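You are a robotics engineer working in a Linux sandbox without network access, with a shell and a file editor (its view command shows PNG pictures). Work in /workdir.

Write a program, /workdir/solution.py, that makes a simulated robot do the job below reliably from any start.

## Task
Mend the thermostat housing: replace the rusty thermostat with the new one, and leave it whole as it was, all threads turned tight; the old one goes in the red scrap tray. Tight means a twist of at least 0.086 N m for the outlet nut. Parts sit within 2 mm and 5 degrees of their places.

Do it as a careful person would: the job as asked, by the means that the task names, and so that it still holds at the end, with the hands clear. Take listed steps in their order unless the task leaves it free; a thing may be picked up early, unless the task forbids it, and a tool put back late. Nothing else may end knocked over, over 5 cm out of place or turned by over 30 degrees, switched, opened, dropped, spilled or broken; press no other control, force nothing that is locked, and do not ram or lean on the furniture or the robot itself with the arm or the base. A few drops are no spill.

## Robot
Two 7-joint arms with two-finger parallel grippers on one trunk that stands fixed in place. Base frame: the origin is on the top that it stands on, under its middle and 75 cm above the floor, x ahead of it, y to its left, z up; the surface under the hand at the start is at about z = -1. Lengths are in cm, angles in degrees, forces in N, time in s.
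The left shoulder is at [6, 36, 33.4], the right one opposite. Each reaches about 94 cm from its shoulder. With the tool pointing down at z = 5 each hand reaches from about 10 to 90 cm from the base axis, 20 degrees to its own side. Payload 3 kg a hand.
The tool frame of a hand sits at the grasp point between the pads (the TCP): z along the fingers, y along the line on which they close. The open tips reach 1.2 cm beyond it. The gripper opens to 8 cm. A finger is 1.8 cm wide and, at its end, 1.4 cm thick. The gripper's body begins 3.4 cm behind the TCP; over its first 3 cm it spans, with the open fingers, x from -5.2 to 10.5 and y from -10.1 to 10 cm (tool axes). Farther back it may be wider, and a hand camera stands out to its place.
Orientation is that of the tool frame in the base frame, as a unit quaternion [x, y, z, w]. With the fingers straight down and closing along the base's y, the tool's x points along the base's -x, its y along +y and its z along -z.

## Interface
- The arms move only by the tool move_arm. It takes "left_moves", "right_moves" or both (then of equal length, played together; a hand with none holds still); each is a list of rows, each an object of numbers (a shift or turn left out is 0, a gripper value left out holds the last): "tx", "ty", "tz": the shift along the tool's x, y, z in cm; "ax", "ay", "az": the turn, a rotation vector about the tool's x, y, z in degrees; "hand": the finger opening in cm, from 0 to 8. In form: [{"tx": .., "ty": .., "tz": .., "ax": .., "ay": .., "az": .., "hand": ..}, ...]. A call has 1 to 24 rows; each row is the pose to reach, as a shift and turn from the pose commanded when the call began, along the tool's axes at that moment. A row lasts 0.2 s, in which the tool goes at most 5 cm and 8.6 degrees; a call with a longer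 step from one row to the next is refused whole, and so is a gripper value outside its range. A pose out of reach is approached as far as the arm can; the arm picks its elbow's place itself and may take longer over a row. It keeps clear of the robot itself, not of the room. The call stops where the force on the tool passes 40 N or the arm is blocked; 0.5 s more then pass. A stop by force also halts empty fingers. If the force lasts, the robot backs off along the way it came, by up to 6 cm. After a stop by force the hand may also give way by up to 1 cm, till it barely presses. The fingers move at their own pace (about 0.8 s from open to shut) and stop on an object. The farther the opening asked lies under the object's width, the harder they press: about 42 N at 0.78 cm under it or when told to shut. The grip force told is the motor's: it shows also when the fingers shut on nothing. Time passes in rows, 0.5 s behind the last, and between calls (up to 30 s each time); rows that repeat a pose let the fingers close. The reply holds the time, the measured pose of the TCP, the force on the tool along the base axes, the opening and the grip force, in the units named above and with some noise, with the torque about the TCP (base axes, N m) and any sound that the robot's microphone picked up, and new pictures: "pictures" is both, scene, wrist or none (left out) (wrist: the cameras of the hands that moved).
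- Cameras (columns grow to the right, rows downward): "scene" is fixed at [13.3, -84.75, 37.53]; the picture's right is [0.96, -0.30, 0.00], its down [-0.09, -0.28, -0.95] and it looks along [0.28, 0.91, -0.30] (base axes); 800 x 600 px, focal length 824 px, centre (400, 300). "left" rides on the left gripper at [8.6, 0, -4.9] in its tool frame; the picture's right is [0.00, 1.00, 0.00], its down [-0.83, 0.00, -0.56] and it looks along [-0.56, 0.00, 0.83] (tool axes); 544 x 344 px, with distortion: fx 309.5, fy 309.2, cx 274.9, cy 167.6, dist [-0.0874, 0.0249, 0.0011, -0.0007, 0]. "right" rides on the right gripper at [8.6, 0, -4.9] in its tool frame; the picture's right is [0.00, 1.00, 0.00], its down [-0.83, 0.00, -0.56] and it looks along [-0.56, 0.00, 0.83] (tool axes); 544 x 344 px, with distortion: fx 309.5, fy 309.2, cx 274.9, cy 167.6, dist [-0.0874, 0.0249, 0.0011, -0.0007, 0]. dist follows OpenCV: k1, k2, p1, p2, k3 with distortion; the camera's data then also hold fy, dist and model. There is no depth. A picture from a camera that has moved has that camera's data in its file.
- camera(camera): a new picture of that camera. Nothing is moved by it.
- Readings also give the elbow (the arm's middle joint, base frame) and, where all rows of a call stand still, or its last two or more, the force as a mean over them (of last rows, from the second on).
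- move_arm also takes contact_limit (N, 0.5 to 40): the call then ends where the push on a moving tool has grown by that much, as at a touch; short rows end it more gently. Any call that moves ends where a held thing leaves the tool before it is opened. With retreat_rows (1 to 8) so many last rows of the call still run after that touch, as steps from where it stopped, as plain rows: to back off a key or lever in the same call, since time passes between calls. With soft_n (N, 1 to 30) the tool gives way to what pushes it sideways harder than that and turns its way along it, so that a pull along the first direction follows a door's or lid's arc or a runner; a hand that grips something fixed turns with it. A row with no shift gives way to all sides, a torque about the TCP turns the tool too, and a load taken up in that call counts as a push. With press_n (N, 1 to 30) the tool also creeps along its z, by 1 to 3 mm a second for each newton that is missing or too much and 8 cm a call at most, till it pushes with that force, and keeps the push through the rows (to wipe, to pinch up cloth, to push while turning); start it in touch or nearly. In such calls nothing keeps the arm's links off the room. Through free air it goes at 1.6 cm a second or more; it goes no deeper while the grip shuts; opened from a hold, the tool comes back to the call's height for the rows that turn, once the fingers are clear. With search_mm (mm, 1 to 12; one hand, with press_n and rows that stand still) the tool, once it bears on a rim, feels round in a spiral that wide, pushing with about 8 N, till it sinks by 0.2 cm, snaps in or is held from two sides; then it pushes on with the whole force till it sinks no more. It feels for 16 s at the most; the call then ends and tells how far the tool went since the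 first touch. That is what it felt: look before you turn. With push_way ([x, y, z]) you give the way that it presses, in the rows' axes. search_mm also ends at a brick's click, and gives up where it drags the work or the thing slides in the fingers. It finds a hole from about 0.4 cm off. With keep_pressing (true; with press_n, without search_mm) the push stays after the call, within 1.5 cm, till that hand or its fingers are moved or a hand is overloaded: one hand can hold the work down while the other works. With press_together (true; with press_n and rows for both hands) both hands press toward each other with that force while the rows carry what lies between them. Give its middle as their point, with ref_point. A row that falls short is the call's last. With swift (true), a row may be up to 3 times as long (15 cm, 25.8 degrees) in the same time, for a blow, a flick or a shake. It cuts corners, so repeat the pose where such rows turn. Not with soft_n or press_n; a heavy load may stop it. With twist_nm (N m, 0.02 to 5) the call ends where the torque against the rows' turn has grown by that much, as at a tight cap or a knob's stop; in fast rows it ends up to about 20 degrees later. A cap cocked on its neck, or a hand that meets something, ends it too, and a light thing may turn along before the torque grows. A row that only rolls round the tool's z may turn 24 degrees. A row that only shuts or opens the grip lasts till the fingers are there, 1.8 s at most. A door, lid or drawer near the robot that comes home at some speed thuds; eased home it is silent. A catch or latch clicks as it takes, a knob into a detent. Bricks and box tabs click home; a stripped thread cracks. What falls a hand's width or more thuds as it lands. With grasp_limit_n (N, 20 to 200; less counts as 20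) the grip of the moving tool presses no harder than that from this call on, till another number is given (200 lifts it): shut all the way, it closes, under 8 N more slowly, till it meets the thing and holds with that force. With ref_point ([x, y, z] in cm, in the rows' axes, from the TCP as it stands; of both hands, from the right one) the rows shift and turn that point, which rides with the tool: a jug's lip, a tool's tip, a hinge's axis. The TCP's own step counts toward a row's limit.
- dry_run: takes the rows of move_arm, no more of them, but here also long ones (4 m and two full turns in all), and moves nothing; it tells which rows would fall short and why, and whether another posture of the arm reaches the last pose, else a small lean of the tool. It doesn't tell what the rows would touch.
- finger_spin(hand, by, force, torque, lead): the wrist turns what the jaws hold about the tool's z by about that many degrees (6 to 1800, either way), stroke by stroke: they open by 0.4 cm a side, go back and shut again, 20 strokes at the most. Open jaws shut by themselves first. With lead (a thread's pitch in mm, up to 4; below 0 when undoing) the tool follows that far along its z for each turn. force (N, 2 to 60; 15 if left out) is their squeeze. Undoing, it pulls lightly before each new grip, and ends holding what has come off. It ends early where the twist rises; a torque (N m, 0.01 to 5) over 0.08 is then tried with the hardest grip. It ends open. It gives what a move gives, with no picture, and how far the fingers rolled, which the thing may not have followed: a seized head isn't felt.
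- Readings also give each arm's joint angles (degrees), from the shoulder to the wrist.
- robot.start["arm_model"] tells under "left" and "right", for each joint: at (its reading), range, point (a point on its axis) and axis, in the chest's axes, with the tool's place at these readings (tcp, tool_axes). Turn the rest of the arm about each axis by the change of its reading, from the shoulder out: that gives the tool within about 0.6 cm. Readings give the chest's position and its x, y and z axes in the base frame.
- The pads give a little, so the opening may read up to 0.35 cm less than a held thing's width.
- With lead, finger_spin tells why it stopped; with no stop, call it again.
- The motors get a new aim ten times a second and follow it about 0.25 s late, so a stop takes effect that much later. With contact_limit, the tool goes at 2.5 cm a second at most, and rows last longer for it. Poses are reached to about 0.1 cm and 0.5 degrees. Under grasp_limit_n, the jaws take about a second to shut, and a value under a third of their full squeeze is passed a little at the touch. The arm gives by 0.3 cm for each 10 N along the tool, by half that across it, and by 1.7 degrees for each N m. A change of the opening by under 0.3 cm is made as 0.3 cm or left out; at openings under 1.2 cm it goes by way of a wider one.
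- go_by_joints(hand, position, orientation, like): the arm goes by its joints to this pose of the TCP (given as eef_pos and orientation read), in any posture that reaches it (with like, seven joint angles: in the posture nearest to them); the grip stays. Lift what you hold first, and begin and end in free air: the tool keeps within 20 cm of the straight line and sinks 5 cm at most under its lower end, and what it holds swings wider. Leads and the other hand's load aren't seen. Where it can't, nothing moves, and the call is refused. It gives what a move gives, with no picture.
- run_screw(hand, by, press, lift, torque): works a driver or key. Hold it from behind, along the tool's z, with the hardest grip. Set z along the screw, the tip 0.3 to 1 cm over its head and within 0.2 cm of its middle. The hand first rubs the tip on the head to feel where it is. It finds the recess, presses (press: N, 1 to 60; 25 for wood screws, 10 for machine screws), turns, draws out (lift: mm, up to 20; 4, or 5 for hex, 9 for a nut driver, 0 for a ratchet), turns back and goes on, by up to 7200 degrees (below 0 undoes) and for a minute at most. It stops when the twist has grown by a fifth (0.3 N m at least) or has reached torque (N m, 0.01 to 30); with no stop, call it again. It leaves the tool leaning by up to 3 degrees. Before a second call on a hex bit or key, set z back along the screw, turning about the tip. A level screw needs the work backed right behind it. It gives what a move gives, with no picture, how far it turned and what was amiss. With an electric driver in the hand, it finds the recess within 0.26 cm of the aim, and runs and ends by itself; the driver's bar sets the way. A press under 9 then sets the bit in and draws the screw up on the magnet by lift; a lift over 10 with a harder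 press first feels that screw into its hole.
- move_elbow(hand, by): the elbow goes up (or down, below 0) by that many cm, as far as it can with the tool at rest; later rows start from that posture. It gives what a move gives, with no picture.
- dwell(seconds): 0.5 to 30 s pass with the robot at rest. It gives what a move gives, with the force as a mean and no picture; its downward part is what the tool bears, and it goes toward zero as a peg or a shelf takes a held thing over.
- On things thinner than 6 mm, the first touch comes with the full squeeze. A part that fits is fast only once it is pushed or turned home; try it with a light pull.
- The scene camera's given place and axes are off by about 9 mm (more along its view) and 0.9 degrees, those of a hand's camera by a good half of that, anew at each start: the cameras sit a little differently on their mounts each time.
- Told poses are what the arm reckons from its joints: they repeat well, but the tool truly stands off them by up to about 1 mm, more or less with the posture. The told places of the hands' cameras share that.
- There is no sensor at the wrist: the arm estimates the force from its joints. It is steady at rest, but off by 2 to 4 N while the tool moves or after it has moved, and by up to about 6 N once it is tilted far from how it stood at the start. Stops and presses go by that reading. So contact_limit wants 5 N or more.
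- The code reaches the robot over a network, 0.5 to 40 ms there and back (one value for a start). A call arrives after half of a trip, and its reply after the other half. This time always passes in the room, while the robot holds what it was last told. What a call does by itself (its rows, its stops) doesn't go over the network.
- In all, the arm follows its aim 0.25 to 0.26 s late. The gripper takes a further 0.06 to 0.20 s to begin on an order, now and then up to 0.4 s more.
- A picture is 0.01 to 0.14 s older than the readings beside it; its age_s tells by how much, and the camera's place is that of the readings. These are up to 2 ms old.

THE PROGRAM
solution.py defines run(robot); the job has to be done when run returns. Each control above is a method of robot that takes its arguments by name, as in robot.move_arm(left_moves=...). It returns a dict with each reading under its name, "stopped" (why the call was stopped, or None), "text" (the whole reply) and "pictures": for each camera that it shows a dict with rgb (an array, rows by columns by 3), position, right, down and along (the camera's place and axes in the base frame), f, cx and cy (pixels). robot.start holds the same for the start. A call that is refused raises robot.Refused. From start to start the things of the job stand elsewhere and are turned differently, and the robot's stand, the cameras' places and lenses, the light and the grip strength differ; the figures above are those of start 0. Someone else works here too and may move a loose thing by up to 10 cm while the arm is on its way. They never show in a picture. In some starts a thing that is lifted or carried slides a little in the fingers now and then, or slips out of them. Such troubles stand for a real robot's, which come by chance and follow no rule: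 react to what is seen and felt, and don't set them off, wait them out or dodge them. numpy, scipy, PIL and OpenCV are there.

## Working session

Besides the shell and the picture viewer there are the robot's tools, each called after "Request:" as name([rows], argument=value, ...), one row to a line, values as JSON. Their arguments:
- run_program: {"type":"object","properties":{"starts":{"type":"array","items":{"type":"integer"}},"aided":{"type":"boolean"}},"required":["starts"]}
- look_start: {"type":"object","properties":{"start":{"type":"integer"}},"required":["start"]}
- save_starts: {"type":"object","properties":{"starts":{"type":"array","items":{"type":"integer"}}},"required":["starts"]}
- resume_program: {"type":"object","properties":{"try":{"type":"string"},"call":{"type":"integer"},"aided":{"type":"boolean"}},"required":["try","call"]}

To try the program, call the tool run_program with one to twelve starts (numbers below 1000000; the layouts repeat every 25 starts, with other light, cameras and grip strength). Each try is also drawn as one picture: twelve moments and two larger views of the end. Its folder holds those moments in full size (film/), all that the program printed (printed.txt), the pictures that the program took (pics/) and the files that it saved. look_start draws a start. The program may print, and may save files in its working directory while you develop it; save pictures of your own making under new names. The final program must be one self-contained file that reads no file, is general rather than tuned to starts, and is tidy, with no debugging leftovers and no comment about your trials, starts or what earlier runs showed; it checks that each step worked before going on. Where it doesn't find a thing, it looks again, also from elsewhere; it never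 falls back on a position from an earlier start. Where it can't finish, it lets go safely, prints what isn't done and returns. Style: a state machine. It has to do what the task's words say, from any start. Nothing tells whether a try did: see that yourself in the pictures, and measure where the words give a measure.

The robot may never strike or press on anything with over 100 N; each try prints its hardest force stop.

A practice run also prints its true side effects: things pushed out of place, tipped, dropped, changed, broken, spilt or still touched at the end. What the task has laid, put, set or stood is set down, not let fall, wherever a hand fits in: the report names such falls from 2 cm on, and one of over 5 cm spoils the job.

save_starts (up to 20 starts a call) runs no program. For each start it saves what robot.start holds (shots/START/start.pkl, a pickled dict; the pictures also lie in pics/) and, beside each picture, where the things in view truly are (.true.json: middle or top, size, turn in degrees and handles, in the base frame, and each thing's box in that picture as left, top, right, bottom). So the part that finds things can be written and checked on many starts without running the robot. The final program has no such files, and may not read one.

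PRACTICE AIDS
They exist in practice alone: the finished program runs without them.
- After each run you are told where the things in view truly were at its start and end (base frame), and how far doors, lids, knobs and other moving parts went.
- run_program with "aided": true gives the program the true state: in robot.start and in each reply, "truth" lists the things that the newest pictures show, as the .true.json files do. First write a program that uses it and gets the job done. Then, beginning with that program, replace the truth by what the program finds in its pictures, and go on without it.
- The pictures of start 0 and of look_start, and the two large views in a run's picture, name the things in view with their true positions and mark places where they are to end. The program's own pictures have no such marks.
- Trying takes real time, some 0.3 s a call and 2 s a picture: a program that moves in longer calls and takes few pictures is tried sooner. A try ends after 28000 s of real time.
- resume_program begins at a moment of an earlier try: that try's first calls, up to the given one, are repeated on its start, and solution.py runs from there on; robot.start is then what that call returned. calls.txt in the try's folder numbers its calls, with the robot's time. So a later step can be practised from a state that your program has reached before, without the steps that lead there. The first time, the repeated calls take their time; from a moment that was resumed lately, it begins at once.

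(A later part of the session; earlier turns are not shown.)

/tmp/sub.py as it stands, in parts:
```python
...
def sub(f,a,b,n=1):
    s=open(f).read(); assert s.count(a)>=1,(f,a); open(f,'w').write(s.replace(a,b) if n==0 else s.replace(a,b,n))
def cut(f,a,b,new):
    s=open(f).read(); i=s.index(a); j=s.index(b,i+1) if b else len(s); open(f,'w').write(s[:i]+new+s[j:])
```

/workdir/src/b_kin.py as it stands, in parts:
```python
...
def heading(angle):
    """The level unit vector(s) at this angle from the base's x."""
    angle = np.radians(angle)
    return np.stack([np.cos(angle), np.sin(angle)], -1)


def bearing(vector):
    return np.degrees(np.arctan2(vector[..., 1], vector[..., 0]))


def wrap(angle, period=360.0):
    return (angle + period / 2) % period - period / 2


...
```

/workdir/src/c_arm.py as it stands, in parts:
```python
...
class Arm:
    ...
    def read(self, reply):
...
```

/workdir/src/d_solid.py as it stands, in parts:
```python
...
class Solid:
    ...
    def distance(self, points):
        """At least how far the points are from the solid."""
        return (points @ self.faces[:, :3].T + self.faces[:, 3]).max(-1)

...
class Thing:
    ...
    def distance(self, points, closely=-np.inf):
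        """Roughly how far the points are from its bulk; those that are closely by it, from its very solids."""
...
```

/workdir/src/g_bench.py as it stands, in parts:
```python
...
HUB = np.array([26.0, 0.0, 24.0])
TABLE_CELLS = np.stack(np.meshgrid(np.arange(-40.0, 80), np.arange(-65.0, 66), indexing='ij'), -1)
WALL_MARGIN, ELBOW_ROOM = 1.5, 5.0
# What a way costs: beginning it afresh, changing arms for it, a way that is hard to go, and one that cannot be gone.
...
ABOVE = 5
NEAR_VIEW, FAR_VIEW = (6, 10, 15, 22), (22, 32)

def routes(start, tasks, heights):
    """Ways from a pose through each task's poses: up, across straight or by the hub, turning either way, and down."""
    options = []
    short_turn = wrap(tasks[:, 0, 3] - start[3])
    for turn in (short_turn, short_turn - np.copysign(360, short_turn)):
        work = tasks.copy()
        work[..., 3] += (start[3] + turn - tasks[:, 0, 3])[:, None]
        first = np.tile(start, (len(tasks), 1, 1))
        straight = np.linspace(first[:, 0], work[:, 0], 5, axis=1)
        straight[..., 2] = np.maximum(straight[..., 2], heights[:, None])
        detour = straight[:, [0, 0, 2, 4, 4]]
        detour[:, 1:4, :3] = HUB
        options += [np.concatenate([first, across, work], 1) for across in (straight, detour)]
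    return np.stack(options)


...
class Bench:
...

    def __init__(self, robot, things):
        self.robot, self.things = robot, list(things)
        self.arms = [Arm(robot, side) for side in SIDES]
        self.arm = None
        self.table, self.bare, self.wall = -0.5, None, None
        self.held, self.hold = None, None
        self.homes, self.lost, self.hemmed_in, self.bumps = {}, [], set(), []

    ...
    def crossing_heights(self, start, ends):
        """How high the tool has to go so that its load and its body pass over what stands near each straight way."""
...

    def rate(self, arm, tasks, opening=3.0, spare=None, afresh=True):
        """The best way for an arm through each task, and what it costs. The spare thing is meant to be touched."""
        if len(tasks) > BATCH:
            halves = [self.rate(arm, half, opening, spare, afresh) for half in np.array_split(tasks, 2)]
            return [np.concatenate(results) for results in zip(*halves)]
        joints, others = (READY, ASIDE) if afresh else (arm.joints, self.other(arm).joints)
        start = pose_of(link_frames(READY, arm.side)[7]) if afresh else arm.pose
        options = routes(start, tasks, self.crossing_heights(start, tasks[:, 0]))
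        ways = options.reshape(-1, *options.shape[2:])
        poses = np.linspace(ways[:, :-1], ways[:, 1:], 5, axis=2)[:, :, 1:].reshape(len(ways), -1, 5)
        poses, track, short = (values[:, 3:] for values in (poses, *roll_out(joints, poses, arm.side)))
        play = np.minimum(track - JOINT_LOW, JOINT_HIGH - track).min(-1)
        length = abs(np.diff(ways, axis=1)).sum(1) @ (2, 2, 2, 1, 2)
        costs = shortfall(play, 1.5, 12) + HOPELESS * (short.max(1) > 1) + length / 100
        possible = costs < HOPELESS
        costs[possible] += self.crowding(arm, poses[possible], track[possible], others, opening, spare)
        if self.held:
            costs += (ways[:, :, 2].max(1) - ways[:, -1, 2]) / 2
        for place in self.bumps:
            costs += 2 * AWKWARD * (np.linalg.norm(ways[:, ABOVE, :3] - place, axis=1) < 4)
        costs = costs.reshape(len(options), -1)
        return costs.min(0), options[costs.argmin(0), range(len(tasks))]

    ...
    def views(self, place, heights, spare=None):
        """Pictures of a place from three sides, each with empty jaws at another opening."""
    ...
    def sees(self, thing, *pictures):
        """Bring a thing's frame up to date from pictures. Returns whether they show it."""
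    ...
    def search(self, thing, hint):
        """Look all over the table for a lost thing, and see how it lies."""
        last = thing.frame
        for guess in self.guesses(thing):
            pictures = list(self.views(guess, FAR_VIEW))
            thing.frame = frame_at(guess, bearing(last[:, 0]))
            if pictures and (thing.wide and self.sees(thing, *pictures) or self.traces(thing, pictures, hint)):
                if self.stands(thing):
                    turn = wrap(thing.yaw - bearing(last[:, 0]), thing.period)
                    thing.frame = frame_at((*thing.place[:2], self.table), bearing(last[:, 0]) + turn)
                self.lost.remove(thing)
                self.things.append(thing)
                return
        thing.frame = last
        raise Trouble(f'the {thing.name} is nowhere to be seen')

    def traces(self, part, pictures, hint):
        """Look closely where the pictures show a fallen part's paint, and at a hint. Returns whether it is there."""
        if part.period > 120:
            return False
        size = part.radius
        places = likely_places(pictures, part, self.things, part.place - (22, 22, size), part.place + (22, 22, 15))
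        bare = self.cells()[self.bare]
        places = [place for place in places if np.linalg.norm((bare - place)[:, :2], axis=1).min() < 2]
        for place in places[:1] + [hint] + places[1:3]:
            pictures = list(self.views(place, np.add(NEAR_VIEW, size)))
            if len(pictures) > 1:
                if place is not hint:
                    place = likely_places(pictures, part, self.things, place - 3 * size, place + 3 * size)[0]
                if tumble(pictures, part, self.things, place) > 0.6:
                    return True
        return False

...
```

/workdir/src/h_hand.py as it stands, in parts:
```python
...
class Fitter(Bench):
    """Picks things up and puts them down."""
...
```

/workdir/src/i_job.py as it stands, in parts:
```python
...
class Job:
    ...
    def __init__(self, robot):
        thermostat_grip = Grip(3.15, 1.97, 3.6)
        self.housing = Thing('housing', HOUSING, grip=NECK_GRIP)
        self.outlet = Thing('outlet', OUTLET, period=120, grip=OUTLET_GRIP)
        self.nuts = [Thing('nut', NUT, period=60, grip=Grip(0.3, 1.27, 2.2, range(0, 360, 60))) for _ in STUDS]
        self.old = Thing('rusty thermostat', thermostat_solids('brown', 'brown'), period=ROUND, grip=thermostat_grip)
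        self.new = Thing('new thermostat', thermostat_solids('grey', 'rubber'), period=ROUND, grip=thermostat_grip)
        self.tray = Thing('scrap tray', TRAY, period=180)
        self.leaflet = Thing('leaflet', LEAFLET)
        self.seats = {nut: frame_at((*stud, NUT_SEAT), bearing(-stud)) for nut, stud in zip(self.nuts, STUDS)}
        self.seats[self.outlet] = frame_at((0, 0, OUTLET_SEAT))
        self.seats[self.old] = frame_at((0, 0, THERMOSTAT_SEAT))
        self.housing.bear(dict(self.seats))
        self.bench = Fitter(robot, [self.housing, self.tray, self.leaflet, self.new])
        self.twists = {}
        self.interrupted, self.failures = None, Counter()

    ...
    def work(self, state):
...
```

```bash
cd /workdir && export OMP_NUM_THREADS=1 OPENBLAS_NUM_THREADS=1 && cat > /tmp/e.py <<'E'
exec(open('/tmp/sub.py').read())
H,G,I='src/h_hand.py','src/g_bench.py','src/i_job.py'
cut(G,'def routes','    options = []','''def routes(start, tasks, heights, skirted):
    """Ways from a pose through each task's poses: up, across and down, turning either way.

    They lead across straight, by the hub, or round one of the skirted places.
    """
''')
cut(G,'        detour = straight[:, [0, 0, 2, 4, 4]]','    return np.stack(options)','''        crossings = [straight, straight[:, [0, 0, 2, 4, 4]]]
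        crossings[-1][:, 1:4, :3] = HUB
        for place in skirted:
            leave, arrive = bearing(straight[:, [0, 4], :3] - place).T
            angles = np.linspace(leave, leave + wrap(arrive - leave), 3, axis=1)
            crossings.append(straight.copy())
            crossings[-1][:, 1:4, :2] = place[:2] + SKIRT * heading(angles)
        options += [np.concatenate([first, across, work], 1) for across in crossings]
''')
sub(G,'WALL_MARGIN, ELBOW_ROOM = 1.5, 5.0','WALL_MARGIN, ELBOW_ROOM, SKIRT = 1.5, 5.0, 12.0')
sub(G,'''self.crossing_heights(start, tasks[:, 0]))''','''self.crossing_heights(start, tasks[:, 0]), [self.work.place] * bool(self.held))''')
sub(G,'''            costs += (ways[:, :, 2].max(1) - ways[:, -1, 2]) / 2
''','''            costs += self.risk(ways)
''')
sub(G,'''    def rate(self''','''    def risk(self, ways):
        """What it costs to carry a load high up or over things, where it would be worse if it slipped out."""
        below = np.linspace(ways[:, :ABOVE, :3], ways[:, 1:ABOVE + 1, :3], 8) * (1, 1, 0) + (0, 0, self.table)
        over = np.any([thing.distance(below) < 0.5 for thing in self.things], 0).mean(0)
        return (ways[:, :, 2].max(1) - ways[:, -1, 2] + (over * np.linalg.norm(below[-1] - below[0], axis=2)).sum(1)) / 2

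    def rate(self''')
sub(G,'''    def __init__(self, robot, things):
        self.robot, self.things = robot, list(things)
''','''    def __init__(self, robot, work, others):
        self.robot, self.work, self.things = robot, work, [work, *others]
''')
sub(I,'Fitter(robot, [self.housing, self.tray','Fitter(robot, self.housing, [self.tray')
sub(G,'''            if pictures and (thing.wide and self.sees(thing, *pictures) or self.traces(thing, pictures, hint)):''',
'''            if pictures and (self.sees_standing(thing, pictures) or self.traces(thing, pictures, hint)):''')
sub(G,'''    def traces(''','''    def close_views(self, thing, place):
        return list(self.views(place, np.add(NEAR_VIEW, thing.radius)))

    def sees_standing(self, thing, pictures):
        """Whether a wide thing stands on the table by these pictures, and also from close by."""
        return (thing.wide and self.sees(thing, *pictures)
                and self.sees(thing, *self.close_views(thing, thing.place) or pictures))

    def traces(''')
sub(G,'pictures = list(self.views(place, np.add(NEAR_VIEW, size)))','pictures = self.close_views(part, place)')
E
python /tmp/e.py; awk 'length>120{print FILENAME": "FNR}' src/*.py; grep -n "TRAY" -A1 src/e_parts.py; cat dev/dims.json | head -c 600; ls runs/051_start508/pics | wc -l;  dev/dr.sh 051_start508
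```

```text
src/g_bench.py: 134
7:TRAY_FLOOR = 0.4
8-NUT_PINCH, NUT_SLACK = 1.1, 1.85
--
47:TRAY = [Solid('red', np.vstack([rings([(0.6, 0), (1.2, 3)], 12) + (x, y, 0)
48-                                for x in (-6.3, 6.3) for y in (-4.3, 4.3)]))]
{"px": 5.296805121674223, "py": 6.4855506346879706, "ph": 0.6554434644869644, "pc": 0.8907385517076958, "R": 3.4465001946109624, "br": 0.9363742322191279, "sr": 0.3929259070243836, "st": 0.25576427217245196, "sz": 8.098273678151095, "top": 8.3, "p1r": 1.4083866951755808, "p1h": 2.7995228652944144, "p1l": 7.484059000973089, "p1b": 1.4716766605423983, "p2r": 0.8964832030568655, "p2h": 2.7703641290436805, "p2l": 8.006607266935847, "p2b": 0.9720184240871643, "p2a": -60, "gr": 0.7486677372014232, "gh": 2.786520373992264, "g0": 4.613502011717216, "g1": 6.630367789746253, "ga": 60, "hr": 0.8819803488422
== 051_start508
 53 71 DROP housing [ 25.04 -4.02 11.55 -205.73 0.08] from housing
 283 781 DROP outlet [ 25.94 -5.43 13.54 -59.85 0.02] from housing 1.8
 320 816 tumble outlet 0.84 at [23.41 -7.22 8.62] [25.05 -5.66 5.95] lean 31.02 way -138.25 err [-1.86 -0.54 -1.02] -2.9 tilt 31
 320 816 stand_up 
 397 934 DROP rusty thermostat [20.25 18.11 13.01 97.38 0.32] from housing 22.4
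 434 970 tumble rusty thermostat 0.92 at [18.71 14.58 2.45] [19.58 15.08 3.9 ] lean 144.53 way -142.7 err [0.02 0.04 0.11] 0.1 tilt 143
 434 970 TROUBLE in approach no hand gets there l1 r1 r229 r231 l125
 489 1070 DROP new thermostat [ 12.32 -15.88 13. -70.27 -0.09] from housing 17.6
 490 1070 !! move_arm heard: thud
 548 1146 TROUBLE in approach no hand gets there l2 r2 l41 r41 l49 l43 r54
 571 1201 DROP outlet [ 33.47 -27.01 13.56 -14.09 0.05] from housing 24.7
 620 1300 tumble outlet 0.88 at [ 31.66 -28.1 -0.87] [ 31.3 -27.57 0.16] lean 11.48 way -7.68 err [ 1.93 0.85 -0.32] 0.1 tilt 12
 620 1300 stand_up 
 660 1345 DROP outlet [ 37.98 -30. 8.4 -159.02 0. ] from housing 29.2
```

```bash
cd /workdir && ls && wc -l src/*.py && cat build.sh && ls dev && ls runs | tail -30
```

```text
build.sh
dev
mont.py
pics
runs
shots
solution.py
src
start0
view
   16 src/a_head.py
  150 src/b_kin.py
  148 src/c_arm.py
  141 src/d_solid.py
   50 src/e_parts.py
  283 src/f_see.py
  348 src/g_bench.py
  374 src/h_hand.py
  335 src/i_job.py
 1845 total
#!/bin/bash
# build.sh [final | RUN CALL [patch.py]]
cd /workdir
if [ "$1" = final ]; then cat src/*.py > solution.py
else cat src/*.py dev/log.py $3 > solution.py
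  [ -n "$2" ] && sed -i "s/^RESUME = None/RESUME = ('$1', $2)/" solution.py
fi
python -c "exec(open('solution.py').read())" && wc -l solution.py
aid.py
base0.py
bases.pkl
batch.sh
dims.json
dr.sh
drop.py
e1.py
e10.py
e11.py
e12.py
e13.py
e14.py
e2.py
e3.py
e4.py
e5.py
e6.py
e7.py
e8.py
e9.py
geo.py
geofit.py
kin0.py
layouts.json
layouts.py
log.py
mount0.npy
off.py
p1.py
p2.py
sim.py
sum.sh
sv.py
tr.sh
v.py
z.py
042_start410
042_start411
042_start414
042_start415
042_start416
042_start417
042_start418
042_start420
042_start422
042_start424
043_start414
044_start414
045_start414
046_start414
047_start414
048_start414
049_start409
050_start409
051_start500
051_start501
051_start503
051_start504
051_start508
051_start511
051_start513
051_start515
051_start516
051_start519
051_start522
051_start523
```

```bash
cd /workdir && cat /tmp/sub.py && cat src/a_*.py src/b_*.py
```

```text
import os; os.chdir('/workdir')
def sub(f,a,b,n=1):
    s=open(f).read(); assert s.count(a)>=1,(f,a); open(f,'w').write(s.replace(a,b) if n==0 else s.replace(a,b,n))
def cut(f,a,b,new):
    s=open(f).read(); i=s.index(a); j=s.index(b,i+1) if b else len(s); open(f,'w').write(s[:i]+new+s[j:])
"""Replace the rusty thermostat of a thermostat housing.

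Lengths are in cm and angles in degrees. A tool pose is (x, y, z, yaw, tilt): the fingers point down at tilt 0,
the hand camera looks along the yaw, and the tilt is about the line on which the fingers close.
"""
from collections import Counter, namedtuple
from contextlib import suppress
from enum import Enum, auto
from functools import cache
from itertools import product

import cv2
import numpy as np
from scipy import ndimage
from scipy.spatial import ConvexHull
from scipy.spatial.transform import Rotation


# ---------------------------------------------------------------- the robot's shape

SIDES = {'left': 1.0, 'right': -1.0}
SHOULDER = (6.0, 36.0)
# The frame of each link in that of the one before, from its two offsets and the cosine and sine of its twist.
LINKS = np.array([[(1, 0, 0, a), (0, c, -s, -s * d), (0, s, c, c * d), (0, 0, 0, 1)] for a, d, c, s in [
    (0, 33.4, 1, 0), (0, 0, 0, -1), (0, 31.6, 0, 1), (8.25, 0, 0, 1), (-8.25, 38.4, 0, -1), (0, 0, 0, 1),
    (8.8, 20.7, 0, 1)]])
JOINT_SIGN = np.array([1, 1, 1, -1, 1, -1, 1.0])
JOINT_ZERO = np.array([0, 0, 0, 0, 0, 180, 180.0])
# The sixth joint is kept above zero, where the wrist would flip over.
JOINT_LOW = np.array([-164, -99, -164, 6, -164, 0, -209.0])
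JOINT_HIGH = np.array([164, 99, 164, 174, 164, 179, 119.0])
# Capsules as (link, one end, other end, radius); link 7 is the tool frame.
ARM_CAPSULES = [
    (0, (-10, 0, 0), (-2, 0, 1), 9.5), (0, (0, 0, 6), (0, 0, 20), 6.8),
    (1, (0, -1, -10), (0, -5, 0), 6.0), (1, (0, -7, 0), (0, 7, 0), 6.0),
    (2, (0, 0, 5), (0, -10, 1), 6.0), (2, (0, -12, 0), (0, -22, 0), 6.0),
    (3, (1, 0, -7), (8.25, 4, 0), 5.6), (4, (0, 0, -5.5), (0, 0, 5.5), 5.5), (4, (0, 0, 4), (-8.25, 8, 0), 5.6),
    (5, (0, 0, -28), (0, 0, -21), 5.6), (5, (0, 3, -18), (0, 5, -16), 4.5), (5, (0, 8, -13), (0, 9, -5), 3.2),
    (5, (0, 8, 0), (0, 0, 0), 4.8), (6, (4, 0, 0), (8.8, 0, 0), 4.8), (6, (8.8, 4, 0), (8.8, -6, 0), 4.6),
    (7, (3, 0, -12.5), (6, 0, -12.5), 3.0), (7, (0, -7.7, -9.2), (0, 7.7, -9.2), 3.0),
    (7, (0, -8, -5.6), (0, 8, -5.6), 2.3), (7, (8.7, 0, -5.3), (8.7, 0, -5.3), 2.0),
    (7, (-4, -1.2, -5.9), (-4, 1.2, -5.9), 1.9), (7, (-3.6, 0, -9), (-3.6, 0, -9), 2.4)]
MAST_CAPSULES = [((0, 0, 1), (0, 0, 5), 5.0), ((-8, 0, 10), (4.3, 0, 10), 2.8), ((0, 0, 11), (-14, 0, 80), 1.8)]
# Balls that fill a finger, as (distance from its pad, place along the tool).
FINGER_BALLS, FINGER_RADIUS = ((0.6, 0.0), (1.3, -1.3), (1.3, -2.6)), 1.0
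ARMS_APART = 2.5


def heading(angle):
    """The level unit vector(s) at this angle from the base's x."""
    angle = np.radians(angle)
    return np.stack([np.cos(angle), np.sin(angle)], -1)


def bearing(vector):
    return np.degrees(np.arctan2(vector[..., 1], vector[..., 0]))


def wrap(angle, period=360.0):
    return (angle + period / 2) % period - period / 2


def turn_z(angle):
    c, s = heading(angle)
    return np.array([[c, -s, 0], [s, c, 0], [0, 0, 1.0]])


def tool_axes(pose):
    """Rotation matrices of tool poses."""
    pose = np.asarray(pose, float)
    yaw, tilt = np.radians(pose[..., 3]), np.radians(pose[..., 4])
    c, s, ct, st = np.cos(yaw), np.sin(yaw), np.cos(tilt), np.sin(tilt)
    return np.stack([np.stack([-c * ct, -s * ct, st], -1), np.stack([-s, c, 0 * c], -1),
                     np.stack([-c * st, -s * st, -ct], -1)], -1)


def pose_of(frame):
    """The tool pose nearest to a frame."""
    return np.array([*frame[:3, 3], bearing(frame[:, 1]) - 90, np.degrees(np.arctan2(frame[2, 0], -frame[2, 2]))])


def link_frames(joints, side):
    """Frames of the links 0 to 7 for any batch of joint angles. The left arm is the right one's mirror image."""
    angles = np.radians(np.asarray(joints) * JOINT_SIGN + JOINT_ZERO)[..., None]
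    steps = np.tile(LINKS, (*angles.shape[:-2], 1, 1, 1))
    steps[..., 0] = np.cos(angles) * LINKS[..., 0] + np.sin(angles) * LINKS[..., 1]
    steps[..., 1] = np.cos(angles) * LINKS[..., 1] - np.sin(angles) * LINKS[..., 0]
    frames = [np.zeros_like(steps[..., 0, :, :]) + np.diag([1, -SIDES[side], 1, 1])]
    frames[0][..., :2, 3] = SHOULDER[0], SIDES[side] * SHOULDER[1]
    for i in range(len(LINKS)):
        frames.append(frames[-1] @ steps[..., i, :, :])
    frames[-1] = frames[-1] * [1, -SIDES[side], 1, 1]
    return np.stack(frames, -3)


def roll_out(joints, paths, side):
    """Joint angles along each of a batch of tool paths, and how far the tool falls short on them."""
    joints = np.tile(np.asarray(joints, float), (len(paths), 1))
    wanted = tool_axes(paths)
    track, short = [], []
    for k in range(paths.shape[1]):
        for attempt in range(3):
            frames = link_frames(joints, side)
            tool = frames[:, 7]
            turn = 0.5 * np.cross(tool[:, :3, :3], wanted[:, k], axis=1).sum(2)
            error = np.concatenate([(paths[:, k, :3] - tool[:, :3, 3]) / 30, turn], 1)
            if attempt == 2:
                break
            axes = frames[:, 1:, :3, 2] * (-SIDES[side] * JOINT_SIGN)[:, None]
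            levers = np.cross(axes, tool[:, None, :3, 3] - frames[:, 1:, :3, 3]) / 30
            columns = np.concatenate([levers, axes], 2)
            gram = columns.transpose(0, 2, 1) @ columns + 1e-3 * np.eye(6)
            step = np.degrees(columns @ np.linalg.solve(gram, error[..., None]))[..., 0]
            joints = np.clip(joints + np.clip(step, -25, 25), JOINT_LOW, JOINT_HIGH)
        track.append(joints)
        short.append(30 * np.linalg.norm(error, axis=1))
    return np.stack(track, 1), np.stack(short, 1)


def capsule_balls(capsules):
    """Rows of (link, x, y, z, radius) that fill the capsules."""
    balls = []
    for link, a, b, radius in capsules:
        count = 1 + int(np.ceil(np.linalg.norm(np.subtract(a, b)) / (1.3 * radius)))
        balls += [(link, *point, radius) for point in np.linspace(a, b, count)]
    return np.array(balls)


ARM_BALLS = capsule_balls([c for c in ARM_CAPSULES if c[0] >= 3])


def ball_centres(frames):
    own = frames[..., ARM_BALLS[:, 0].astype(int), :3, :]
    return np.einsum('...nij,nj->...ni', own[..., :3], ARM_BALLS[:, 1:4]) + own[..., 3]


def placed_capsules(joints, side, last_link=7):
    frames = link_frames(joints, side)
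    return [(frames[link, :3] @ (*a, 1), frames[link, :3] @ (*b, 1), radius)
            for link, a, b, radius in ARM_CAPSULES if link <= last_link]


def capsule_distance(points, capsules):
    """Distance from each point to the nearest of the capsules."""
    columns = np.float32(points.reshape(-1, 3).T.copy())
    nearest = np.inf
    for a, b, radius in capsules:
        along, offset = np.float32(np.subtract(b, a)), columns - np.float32(a)[:, None]
        offset -= along[:, None] * np.clip(along @ offset / (along @ along + 1e-9), 0, 1)
        nearest = np.minimum(nearest, np.sqrt((offset * offset).sum(0)) - radius)
    return nearest.reshape(points.shape[:-1])


def self_clearance(track, side, other_joints):
    """How far an arm stays from the mast, the other arm and its own column."""
    other = 'left' if side == 'right' else 'right'
    frames = link_frames(track, side)
    centres = ball_centres(frames)
    gaps = np.minimum(capsule_distance(centres, MAST_CAPSULES),
                      capsule_distance(centres, placed_capsules(other_joints, other)) - ARMS_APART) - ARM_BALLS[:, 4]
    outer = ARM_BALLS[:, 0] >= 6
    own = capsule_distance(centres[..., outer, :], placed_capsules(np.zeros(7), side, 0))
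    shoulder = frames[..., 1, :3, :]
    local = (centres[..., outer, :] - shoulder[..., None, :, 3]) @ shoulder[..., :3]
    own = np.minimum(own, capsule_distance(local, [c[1:] for c in ARM_CAPSULES if c[0] == 1]))
    return np.minimum(gaps.min(-1), (own - ARM_BALLS[outer, 4]).min(-1)), centres
```

```bash
cd /workdir && cat src/c_*.py src/d_*.py src/e_*.py
```

```text
# ---------------------------------------------------------------- driving one arm

class Trouble(Exception):
    """A step did not work."""


class OutOfReach(Trouble):
    """No hand gets to where a step needs it."""


class Bump(Trouble):
    """An arm has met something."""


def raised(pose, by):
    return np.add(pose, (0, 0, by, 0, 0))


def turned(pose, by):
    return np.add(pose, (0, 0, 0, by, 0))


def subdivide(path, step, turn):
    """The poses after the first one along a path, no more than step and turn apart."""
    poses = []
    for a, b in zip(path[:-1], path[1:]):
        change = np.subtract(b, a)
        count = max(np.linalg.norm(change[:3]) / step, np.linalg.norm(change[3:]) / turn)
        poses += list(np.linspace(a, b, 1 + max(1, int(np.ceil(count - 1e-6))))[1:])
    return poses


class Arm:
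    """One arm: its newest readings and the pose it was last told to take."""

    def __init__(self, robot, side):
        self.robot, self.side, self.sign = robot, side, SIDES[side]
        self.mount, self.calibrated, self.table_colour = np.zeros(6), False, None
        self.read(robot.start)
        self.adopt()

    def read(self, reply):
        self.reply = reply
        self.position = np.array(reply[self.side + '_eef_pos'])
        self.axes = Rotation.from_quat(reply[self.side + '_orientation']).as_matrix()
        self.frame = np.vstack([np.column_stack([self.axes, self.position]), (0, 0, 0, 1)])
        self.joints = np.array(reply[self.side + '_joint angles'])
        self.gap = reply[self.side + '_finger_gap']
        self.force = np.array(reply[self.side + '_wrist_force'])
        self.twist = reply[self.side + '_ft_torque'][2]
        return reply['stopped']

    def stands_at(self, pose, distance, angle):
        miss = Rotation.from_matrix(self.axes.T @ tool_axes(pose)).magnitude()
        return np.linalg.norm(self.position - pose[:3]) < distance and np.degrees(miss) < angle

    def adopt(self):
        """Go on from where the tool stands."""
        self.aim = self.position, self.axes
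        self.pose = pose_of(self.frame)

    def rows(self, poses):
        position, axes = self.aim
        rows, before = [], np.zeros(3)
        for pose in poses:
            turn = Rotation.from_matrix(axes.T @ tool_axes(pose)).as_rotvec(degrees=True)
            long_way = turn * (1 - 360 / max(np.linalg.norm(turn), 1e-9))
            before = min(turn, long_way, key=lambda option: np.linalg.norm(option - before))
            values = [*(axes.T @ (pose[:3] - position)), *before]
            rows.append(dict(zip(('tx', 'ty', 'tz', 'ax', 'ay', 'az'), (round(float(v), 4) for v in values))))
        return rows

    def play(self, poses, openings=None, **options):
        """Go through the poses, a row each. Returns why the arm stopped, or None."""
        for first in range(0, len(poses), 24):
            part = np.array(poses[first:first + 24])
            rows = self.rows(part)
            for row, opening in zip(rows, (openings or [])[first:]):
                row['hand'] = float(opening)
            stopped = self.read(self.robot.move_arm(**{self.side + '_moves': rows}, **options))
            if not stopped and not self.stands_at(part[-1], 1.5, 4.0):
                stopped = 'fell short'
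            if stopped:
                self.adopt()
                return stopped
            self.pose = part[-1]
            self.aim = self.pose[:3], tool_axes(self.pose)
        return None

    def go(self, *path, opening=None, step=3.0, turn=7.5, **options):
        """Go along a path by so many cm and degrees a row. Returns why the arm stopped, or None."""
        path = np.array([self.pose, *path])
        path[1:, 3] -= 360 * np.round((path[1, 3] - path[0, 3]) / 360)
        poses = subdivide(path, step, turn)
        return self.play(poses, None if opening is None else [opening] * len(poses), **options)

    def move(self, *path, **options):
        """Go along a path on which nothing is expected to stop the tool."""
        self.complain(self.go(*path, **options))

    def complain(self, stopped):
        if stopped:
            raise (Bump if 'force' in stopped else Trouble)(f'the {self.side} arm stopped: {stopped}')

    def lower(self, pose, step=0.5):
        """Go down to a pose slowly, ready to stop at a touch."""
        self.move(pose, step=step, contact_limit=14)

    def settle(self, pose, tolerance):
        """Go to a pose in free air and take out what the tool misses it by."""
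        self.move(pose, step=1.0)
        for _ in range(8):
            miss = self.position - pose[:3]
            if np.linalg.norm(miss * (1, 1, 0.4)) < tolerance and self.stands_at(pose, 1.0, 0.6):
                break
            self.aim = self.aim[0] + 0.6 * miss, self.aim[1] if self.stands_at(pose, 1.0, 0.6) else self.axes
            self.move(pose)

    def jaws(self, opening, limit=200):
        self.move(self.pose, opening=opening, grasp_limit_n=limit)
        return self.gap

    def is_held_back(self):
        """Whether what the jaws grip resists a light pull upward."""
        pose, bearing_down = self.pose, self.force[2]
        self.move(raised(pose, 0.35), step=0.12)
        pull = bearing_down - self.force[2]
        self.move(pose, step=0.12)
        return pull > 3.5

    def reaches(self, path):
        try:
            reply = self.robot.dry_run(**{self.side + '_moves': self.rows(path)})
        except self.robot.Refused:
            return False
        return 'fall short' not in reply['text']

    def take_posture(self, joints):
        """Go to these joint angles through free air, in stages if they are far off."""
        for stage in np.linspace(self.joints, joints, 2 + int(abs(joints - self.joints)[:6].max() / 110))[1:]:
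            tool = link_frames(stage, self.side)[7]
            stopped = self.read(self.robot.go_by_joints(
                hand=self.side, position=tool[:3, 3].tolist(), like=stage.tolist(),
                orientation=Rotation.from_matrix(tool[:3, :3]).as_quat().tolist()))
            self.adopt()
            self.complain(stopped)


# ---------------------------------------------------------------- the things' shapes

def frame_at(position, yaw=0.0):
    frame = np.eye(4)
    frame[:3, :3], frame[:3, 3] = turn_z(yaw), position
    return frame


def nudge(change):
    """The frame of a shift and a rotation vector in radians."""
    frame = frame_at(change[:3])
    frame[:3, :3] = Rotation.from_rotvec(change[3:]).as_matrix()
    return frame


def carried(frame, points):
    return points @ frame[:3, :3].T + frame[:3, 3]


def within(frame, points):
    return (points - frame[:3, 3]) @ frame[:3, :3]


def angle_between(frame, other):
    return np.degrees(np.arccos(np.clip((np.trace(frame[:3, :3].T @ other[:3, :3]) - 1) / 2, -1, 1)))


class Solid:
    """A convex piece of one paint. Only the outline of a crisp one is measured."""

    def __init__(self, paint, corners, crisp=True):
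        self.paint, self.corners, self.crisp = paint, np.asarray(corners, float), crisp
        self.faces = np.unique(ConvexHull(self.corners).equations.round(5), axis=0)
        self.centre = self.corners.mean(0)
        self.radius = np.linalg.norm(self.corners - self.centre, axis=1).max()

    def distance(self, points):
        """At least how far the points are from the solid."""
        return (points @ self.faces[:, :3].T + self.faces[:, 3]).max(-1)

    def hit(self, origin, rays):
        """How far each unit ray goes before it meets the solid."""
        lengths = np.full(len(rays), np.inf)
        toward = self.centre - origin
        near = rays @ toward > np.sqrt(max(toward @ toward - self.radius ** 2, 0))
        if near.any():
            slope = rays[near] @ self.faces[:, :3].T + 1e-12
            reach = -(self.faces[:, :3] @ origin + self.faces[:, 3]) / slope
            enter, leave = np.where(slope < 0, reach, 0).max(1), np.where(slope > 0, reach, np.inf).min(1)
            lengths[near] = np.where(enter < leave, enter, np.inf)
        return lengths


def rings(profile, sides):
    around = heading(np.arange(sides) * 360 / sides)
    return np.concatenate([np.column_stack([radius * around, np.full(sides, z)]) for radius, z in profile])


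def post(paint, *profile, at=(0, 0), sides=24, crisp=True):
    """An upright solid from (radius, height) pairs."""
    return Solid(paint, rings(profile, sides) + (*at, 0), crisp)


def spout(paint, *profile, angle, height, crisp=True):
    """A level solid from (radius, distance from the middle) pairs."""
    return Solid(paint, carried(frame_at((0, 0, height), angle), rings(profile, 16)[:, [2, 1, 0]]), crisp)


def block(paint, xs, ys, zs, crisp=True):
    return Solid(paint, [(x, y, z) for x in xs for y in ys for z in zs], crisp)


BULK_WAYS = np.vstack([rings(heading(np.array([0, 27, 60])), 8), (0, 0, 1)])

# How high over a thing's bottom the fingertips stand, its width there, the jaws' opening, and the angles that fit.
Grip = namedtuple('Grip', 'tips width opening yaws tilts', defaults=[range(0, 360, 20), (0, -15, 15, -28, 30, 42, 52)])


class Thing:
    """Something rigid, the parts that it bears, and the frame in which it was last known to be."""

    def __init__(self, name, solids, frame=None, period=360, grip=None):
        self.name, self.own_solids, self.frame, self.period, self.grip = name, solids, frame, period, grip
        self.bear({})

    def bear(self, parts):
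        """From now on it bears these parts, each in a frame relative to its own."""
        self.parts = parts
        self.solids = self.own_solids + [Solid(solid.paint, carried(frame, solid.corners), solid.crisp)
                                         for part, frame in parts.items() for solid in part.solids]
        self.corners = np.vstack([solid.corners for solid in self.solids])
        self.radius = np.linalg.norm(self.corners[:, :2], axis=1).max()
        self.bulk = (self.corners @ BULK_WAYS.T).max(0)

    def distance(self, points, closely=-np.inf):
        """Roughly how far the points are from its bulk; those that are closely by it, from its very solids."""
        local = within(self.frame, points)
        distances = np.sqrt(local ** 2 @ np.ones(3)) - self.bulk.max()
        near = distances < 12
        distances[near] = (BULK_WAYS @ local[near].T - self.bulk[:, None]).max(0)
        close = distances < closely
        distances[close] = np.min([solid.distance(local[close]) for solid in self.solids], 0)
        return distances

    @property
    def wide(self):
        return self.radius > 2

    @property
    def alike_all_round(self):
        return self.period <= 60

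    @property
    def top(self):
        return carried(self.frame, self.corners)[:, 2].max()

    @property
    def place(self):
        return self.frame[:3, 3]

    @property
    def yaw(self):
        return bearing(self.frame[:, 0])

    @property
    def lean(self):
        return np.degrees(np.arccos(np.clip(self.frame[2, 2], -1, 1)))


def first_hits(things, origin, targets):
    """For the rays toward the targets: the solids that they may meet, which one each meets (-1: none), and where."""
    rays = targets - origin
    rays /= np.linalg.norm(rays, axis=1, keepdims=True)
    solids, lengths = [], [np.full(len(rays), 1e6)]
    for thing in things:
        local = within(thing.frame, origin), rays @ thing.frame[:3, :3]
        solids += thing.solids
        lengths += [solid.hit(*local) for solid in thing.solids]
    return solids, np.argmin(lengths, 0) - 1, origin + np.min(lengths, 0)[:, None] * rays


STUD_ANGLES = np.array([0.0, 120.0, 240.0])
STUDS = 5.0 * heading(STUD_ANGLES)
THERMOSTAT_SEAT, OUTLET_SEAT, NUT_SEAT, STUD_TOP = 2.2, 5.2, 7.2, 8.3
PITCH, THREAD_FLATS = 0.125, 36
TRAY_FLOOR = 0.4
NUT_PINCH, NUT_SLACK = 1.1, 1.85
NUT_RESTS = (0, 98, 180)
ROUND = 1


def webs(paint, zs):
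    corners = block(paint, (3.3, 4.3), (-0.3, 0.3), zs).corners
    return [Solid(paint, corners @ turn_z(angle).T, crisp=False) for angle in STUD_ANGLES]


def thermostat_solids(metal, rubber):
    return [post(metal, (1.4, 0), (1.4, 2.6), crisp=False), post(rubber, (2.7, 2.6), (2.7, 2.83), sides=36),
            post(metal, (2.37, 2.83), (2.37, 2.85), sides=36), post(metal, (1.0, 2.83), (1.0, 3.9), (0.82, 4.1))]


def finger_solids(gap):
    solids = []
    for ys in np.outer([1, -1], gap / 2 + np.array([0, 0.4, 0.94, 1.43, 2.2])):
        solids += [block('black', (-0.87, 0.87), ys[:2], (-3, 1), crisp=False),
                   block('black', (-0.87, 0.87), ys[1:3], (-3, 1)), block('grey', (-0.87, 0.87), ys[2:4], (-0.6, 1)),
                   block('grey', (-1, 1), ys[2::2], (-3, -0.6), crisp=False)]
    return solids


HOUSING = [block('black', (-4.4, 6.1), (-6.4, 6.4), (0, 0.6), crisp=False),
           block('grey', (-4.5, 6.2), (-6.5, 6.5), (0.6, 0.65)), post('grey', (3.47, 0.65), (3.47, 4.8), sides=36),
           *(Solid('grey', [(*3.47 * heading(first + angle), z) for angle in range(0, 61, 10) for z in (4.8, 5.2)])
             for first in range(0, 360, 60)),
           spout('grey', (1.41, 3), (1.41, 7.5), angle=180, height=2.8),
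           spout('grey', (0.9, 3), (0.9, 8), angle=-60, height=2.8),
           spout('brass', (1.0, 3.3), (1.0, 4.6), angle=60, height=2.8, crisp=False),
           spout('green', (0.75, 4.6), (0.75, 6.62), angle=60, height=2.8), *webs('grey', (0.65, 4.8)),
           *(post('grey', (0.92, 0.65), (0.92, 5.2), at=stud) for stud in STUDS),
           *(post('grey', (0.39, 5.2), (0.39, 8.1), (0.26, STUD_TOP), at=stud, sides=16) for stud in STUDS)]
OUTLET = [post('black', (3.49, 0), (3.49, 0.6), sides=36), post('black', (2.45, 0.6), (2.45, 1.7)),
          post('black', (1.6, 1.7), (1.6, 5.5)), post('black', (1.71, 5.5), (1.59, 6)), *webs('black', (0, 1.2)),
          *(post('black', (0.92, 0), (0.92, 2), at=stud) for stud in STUDS)]
NUT = [post('brass', (0.8, 0), (0.85, 0.12)),
       Solid('brass', np.vstack([rings([(0.75, 0.12), (0.75, 1.0)], 6), rings([(0.62, 1.1)], 18)]))]
TRAY = [Solid('red', np.vstack([rings([(0.6, 0), (1.2, 3)], 12) + (x, y, 0)
                                for x in (-6.3, 6.3) for y in (-4.3, 4.3)]))]
LEAFLET = [Solid('plain', [(x, y, z) for y in (-21, 21) for x, z in ((0, 0), (0.3, 0), (13.6, 26.5))]),
           block('plain', (0.3, 19.3), (-21, 21), (0, 0.3), crisp=False)]
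```

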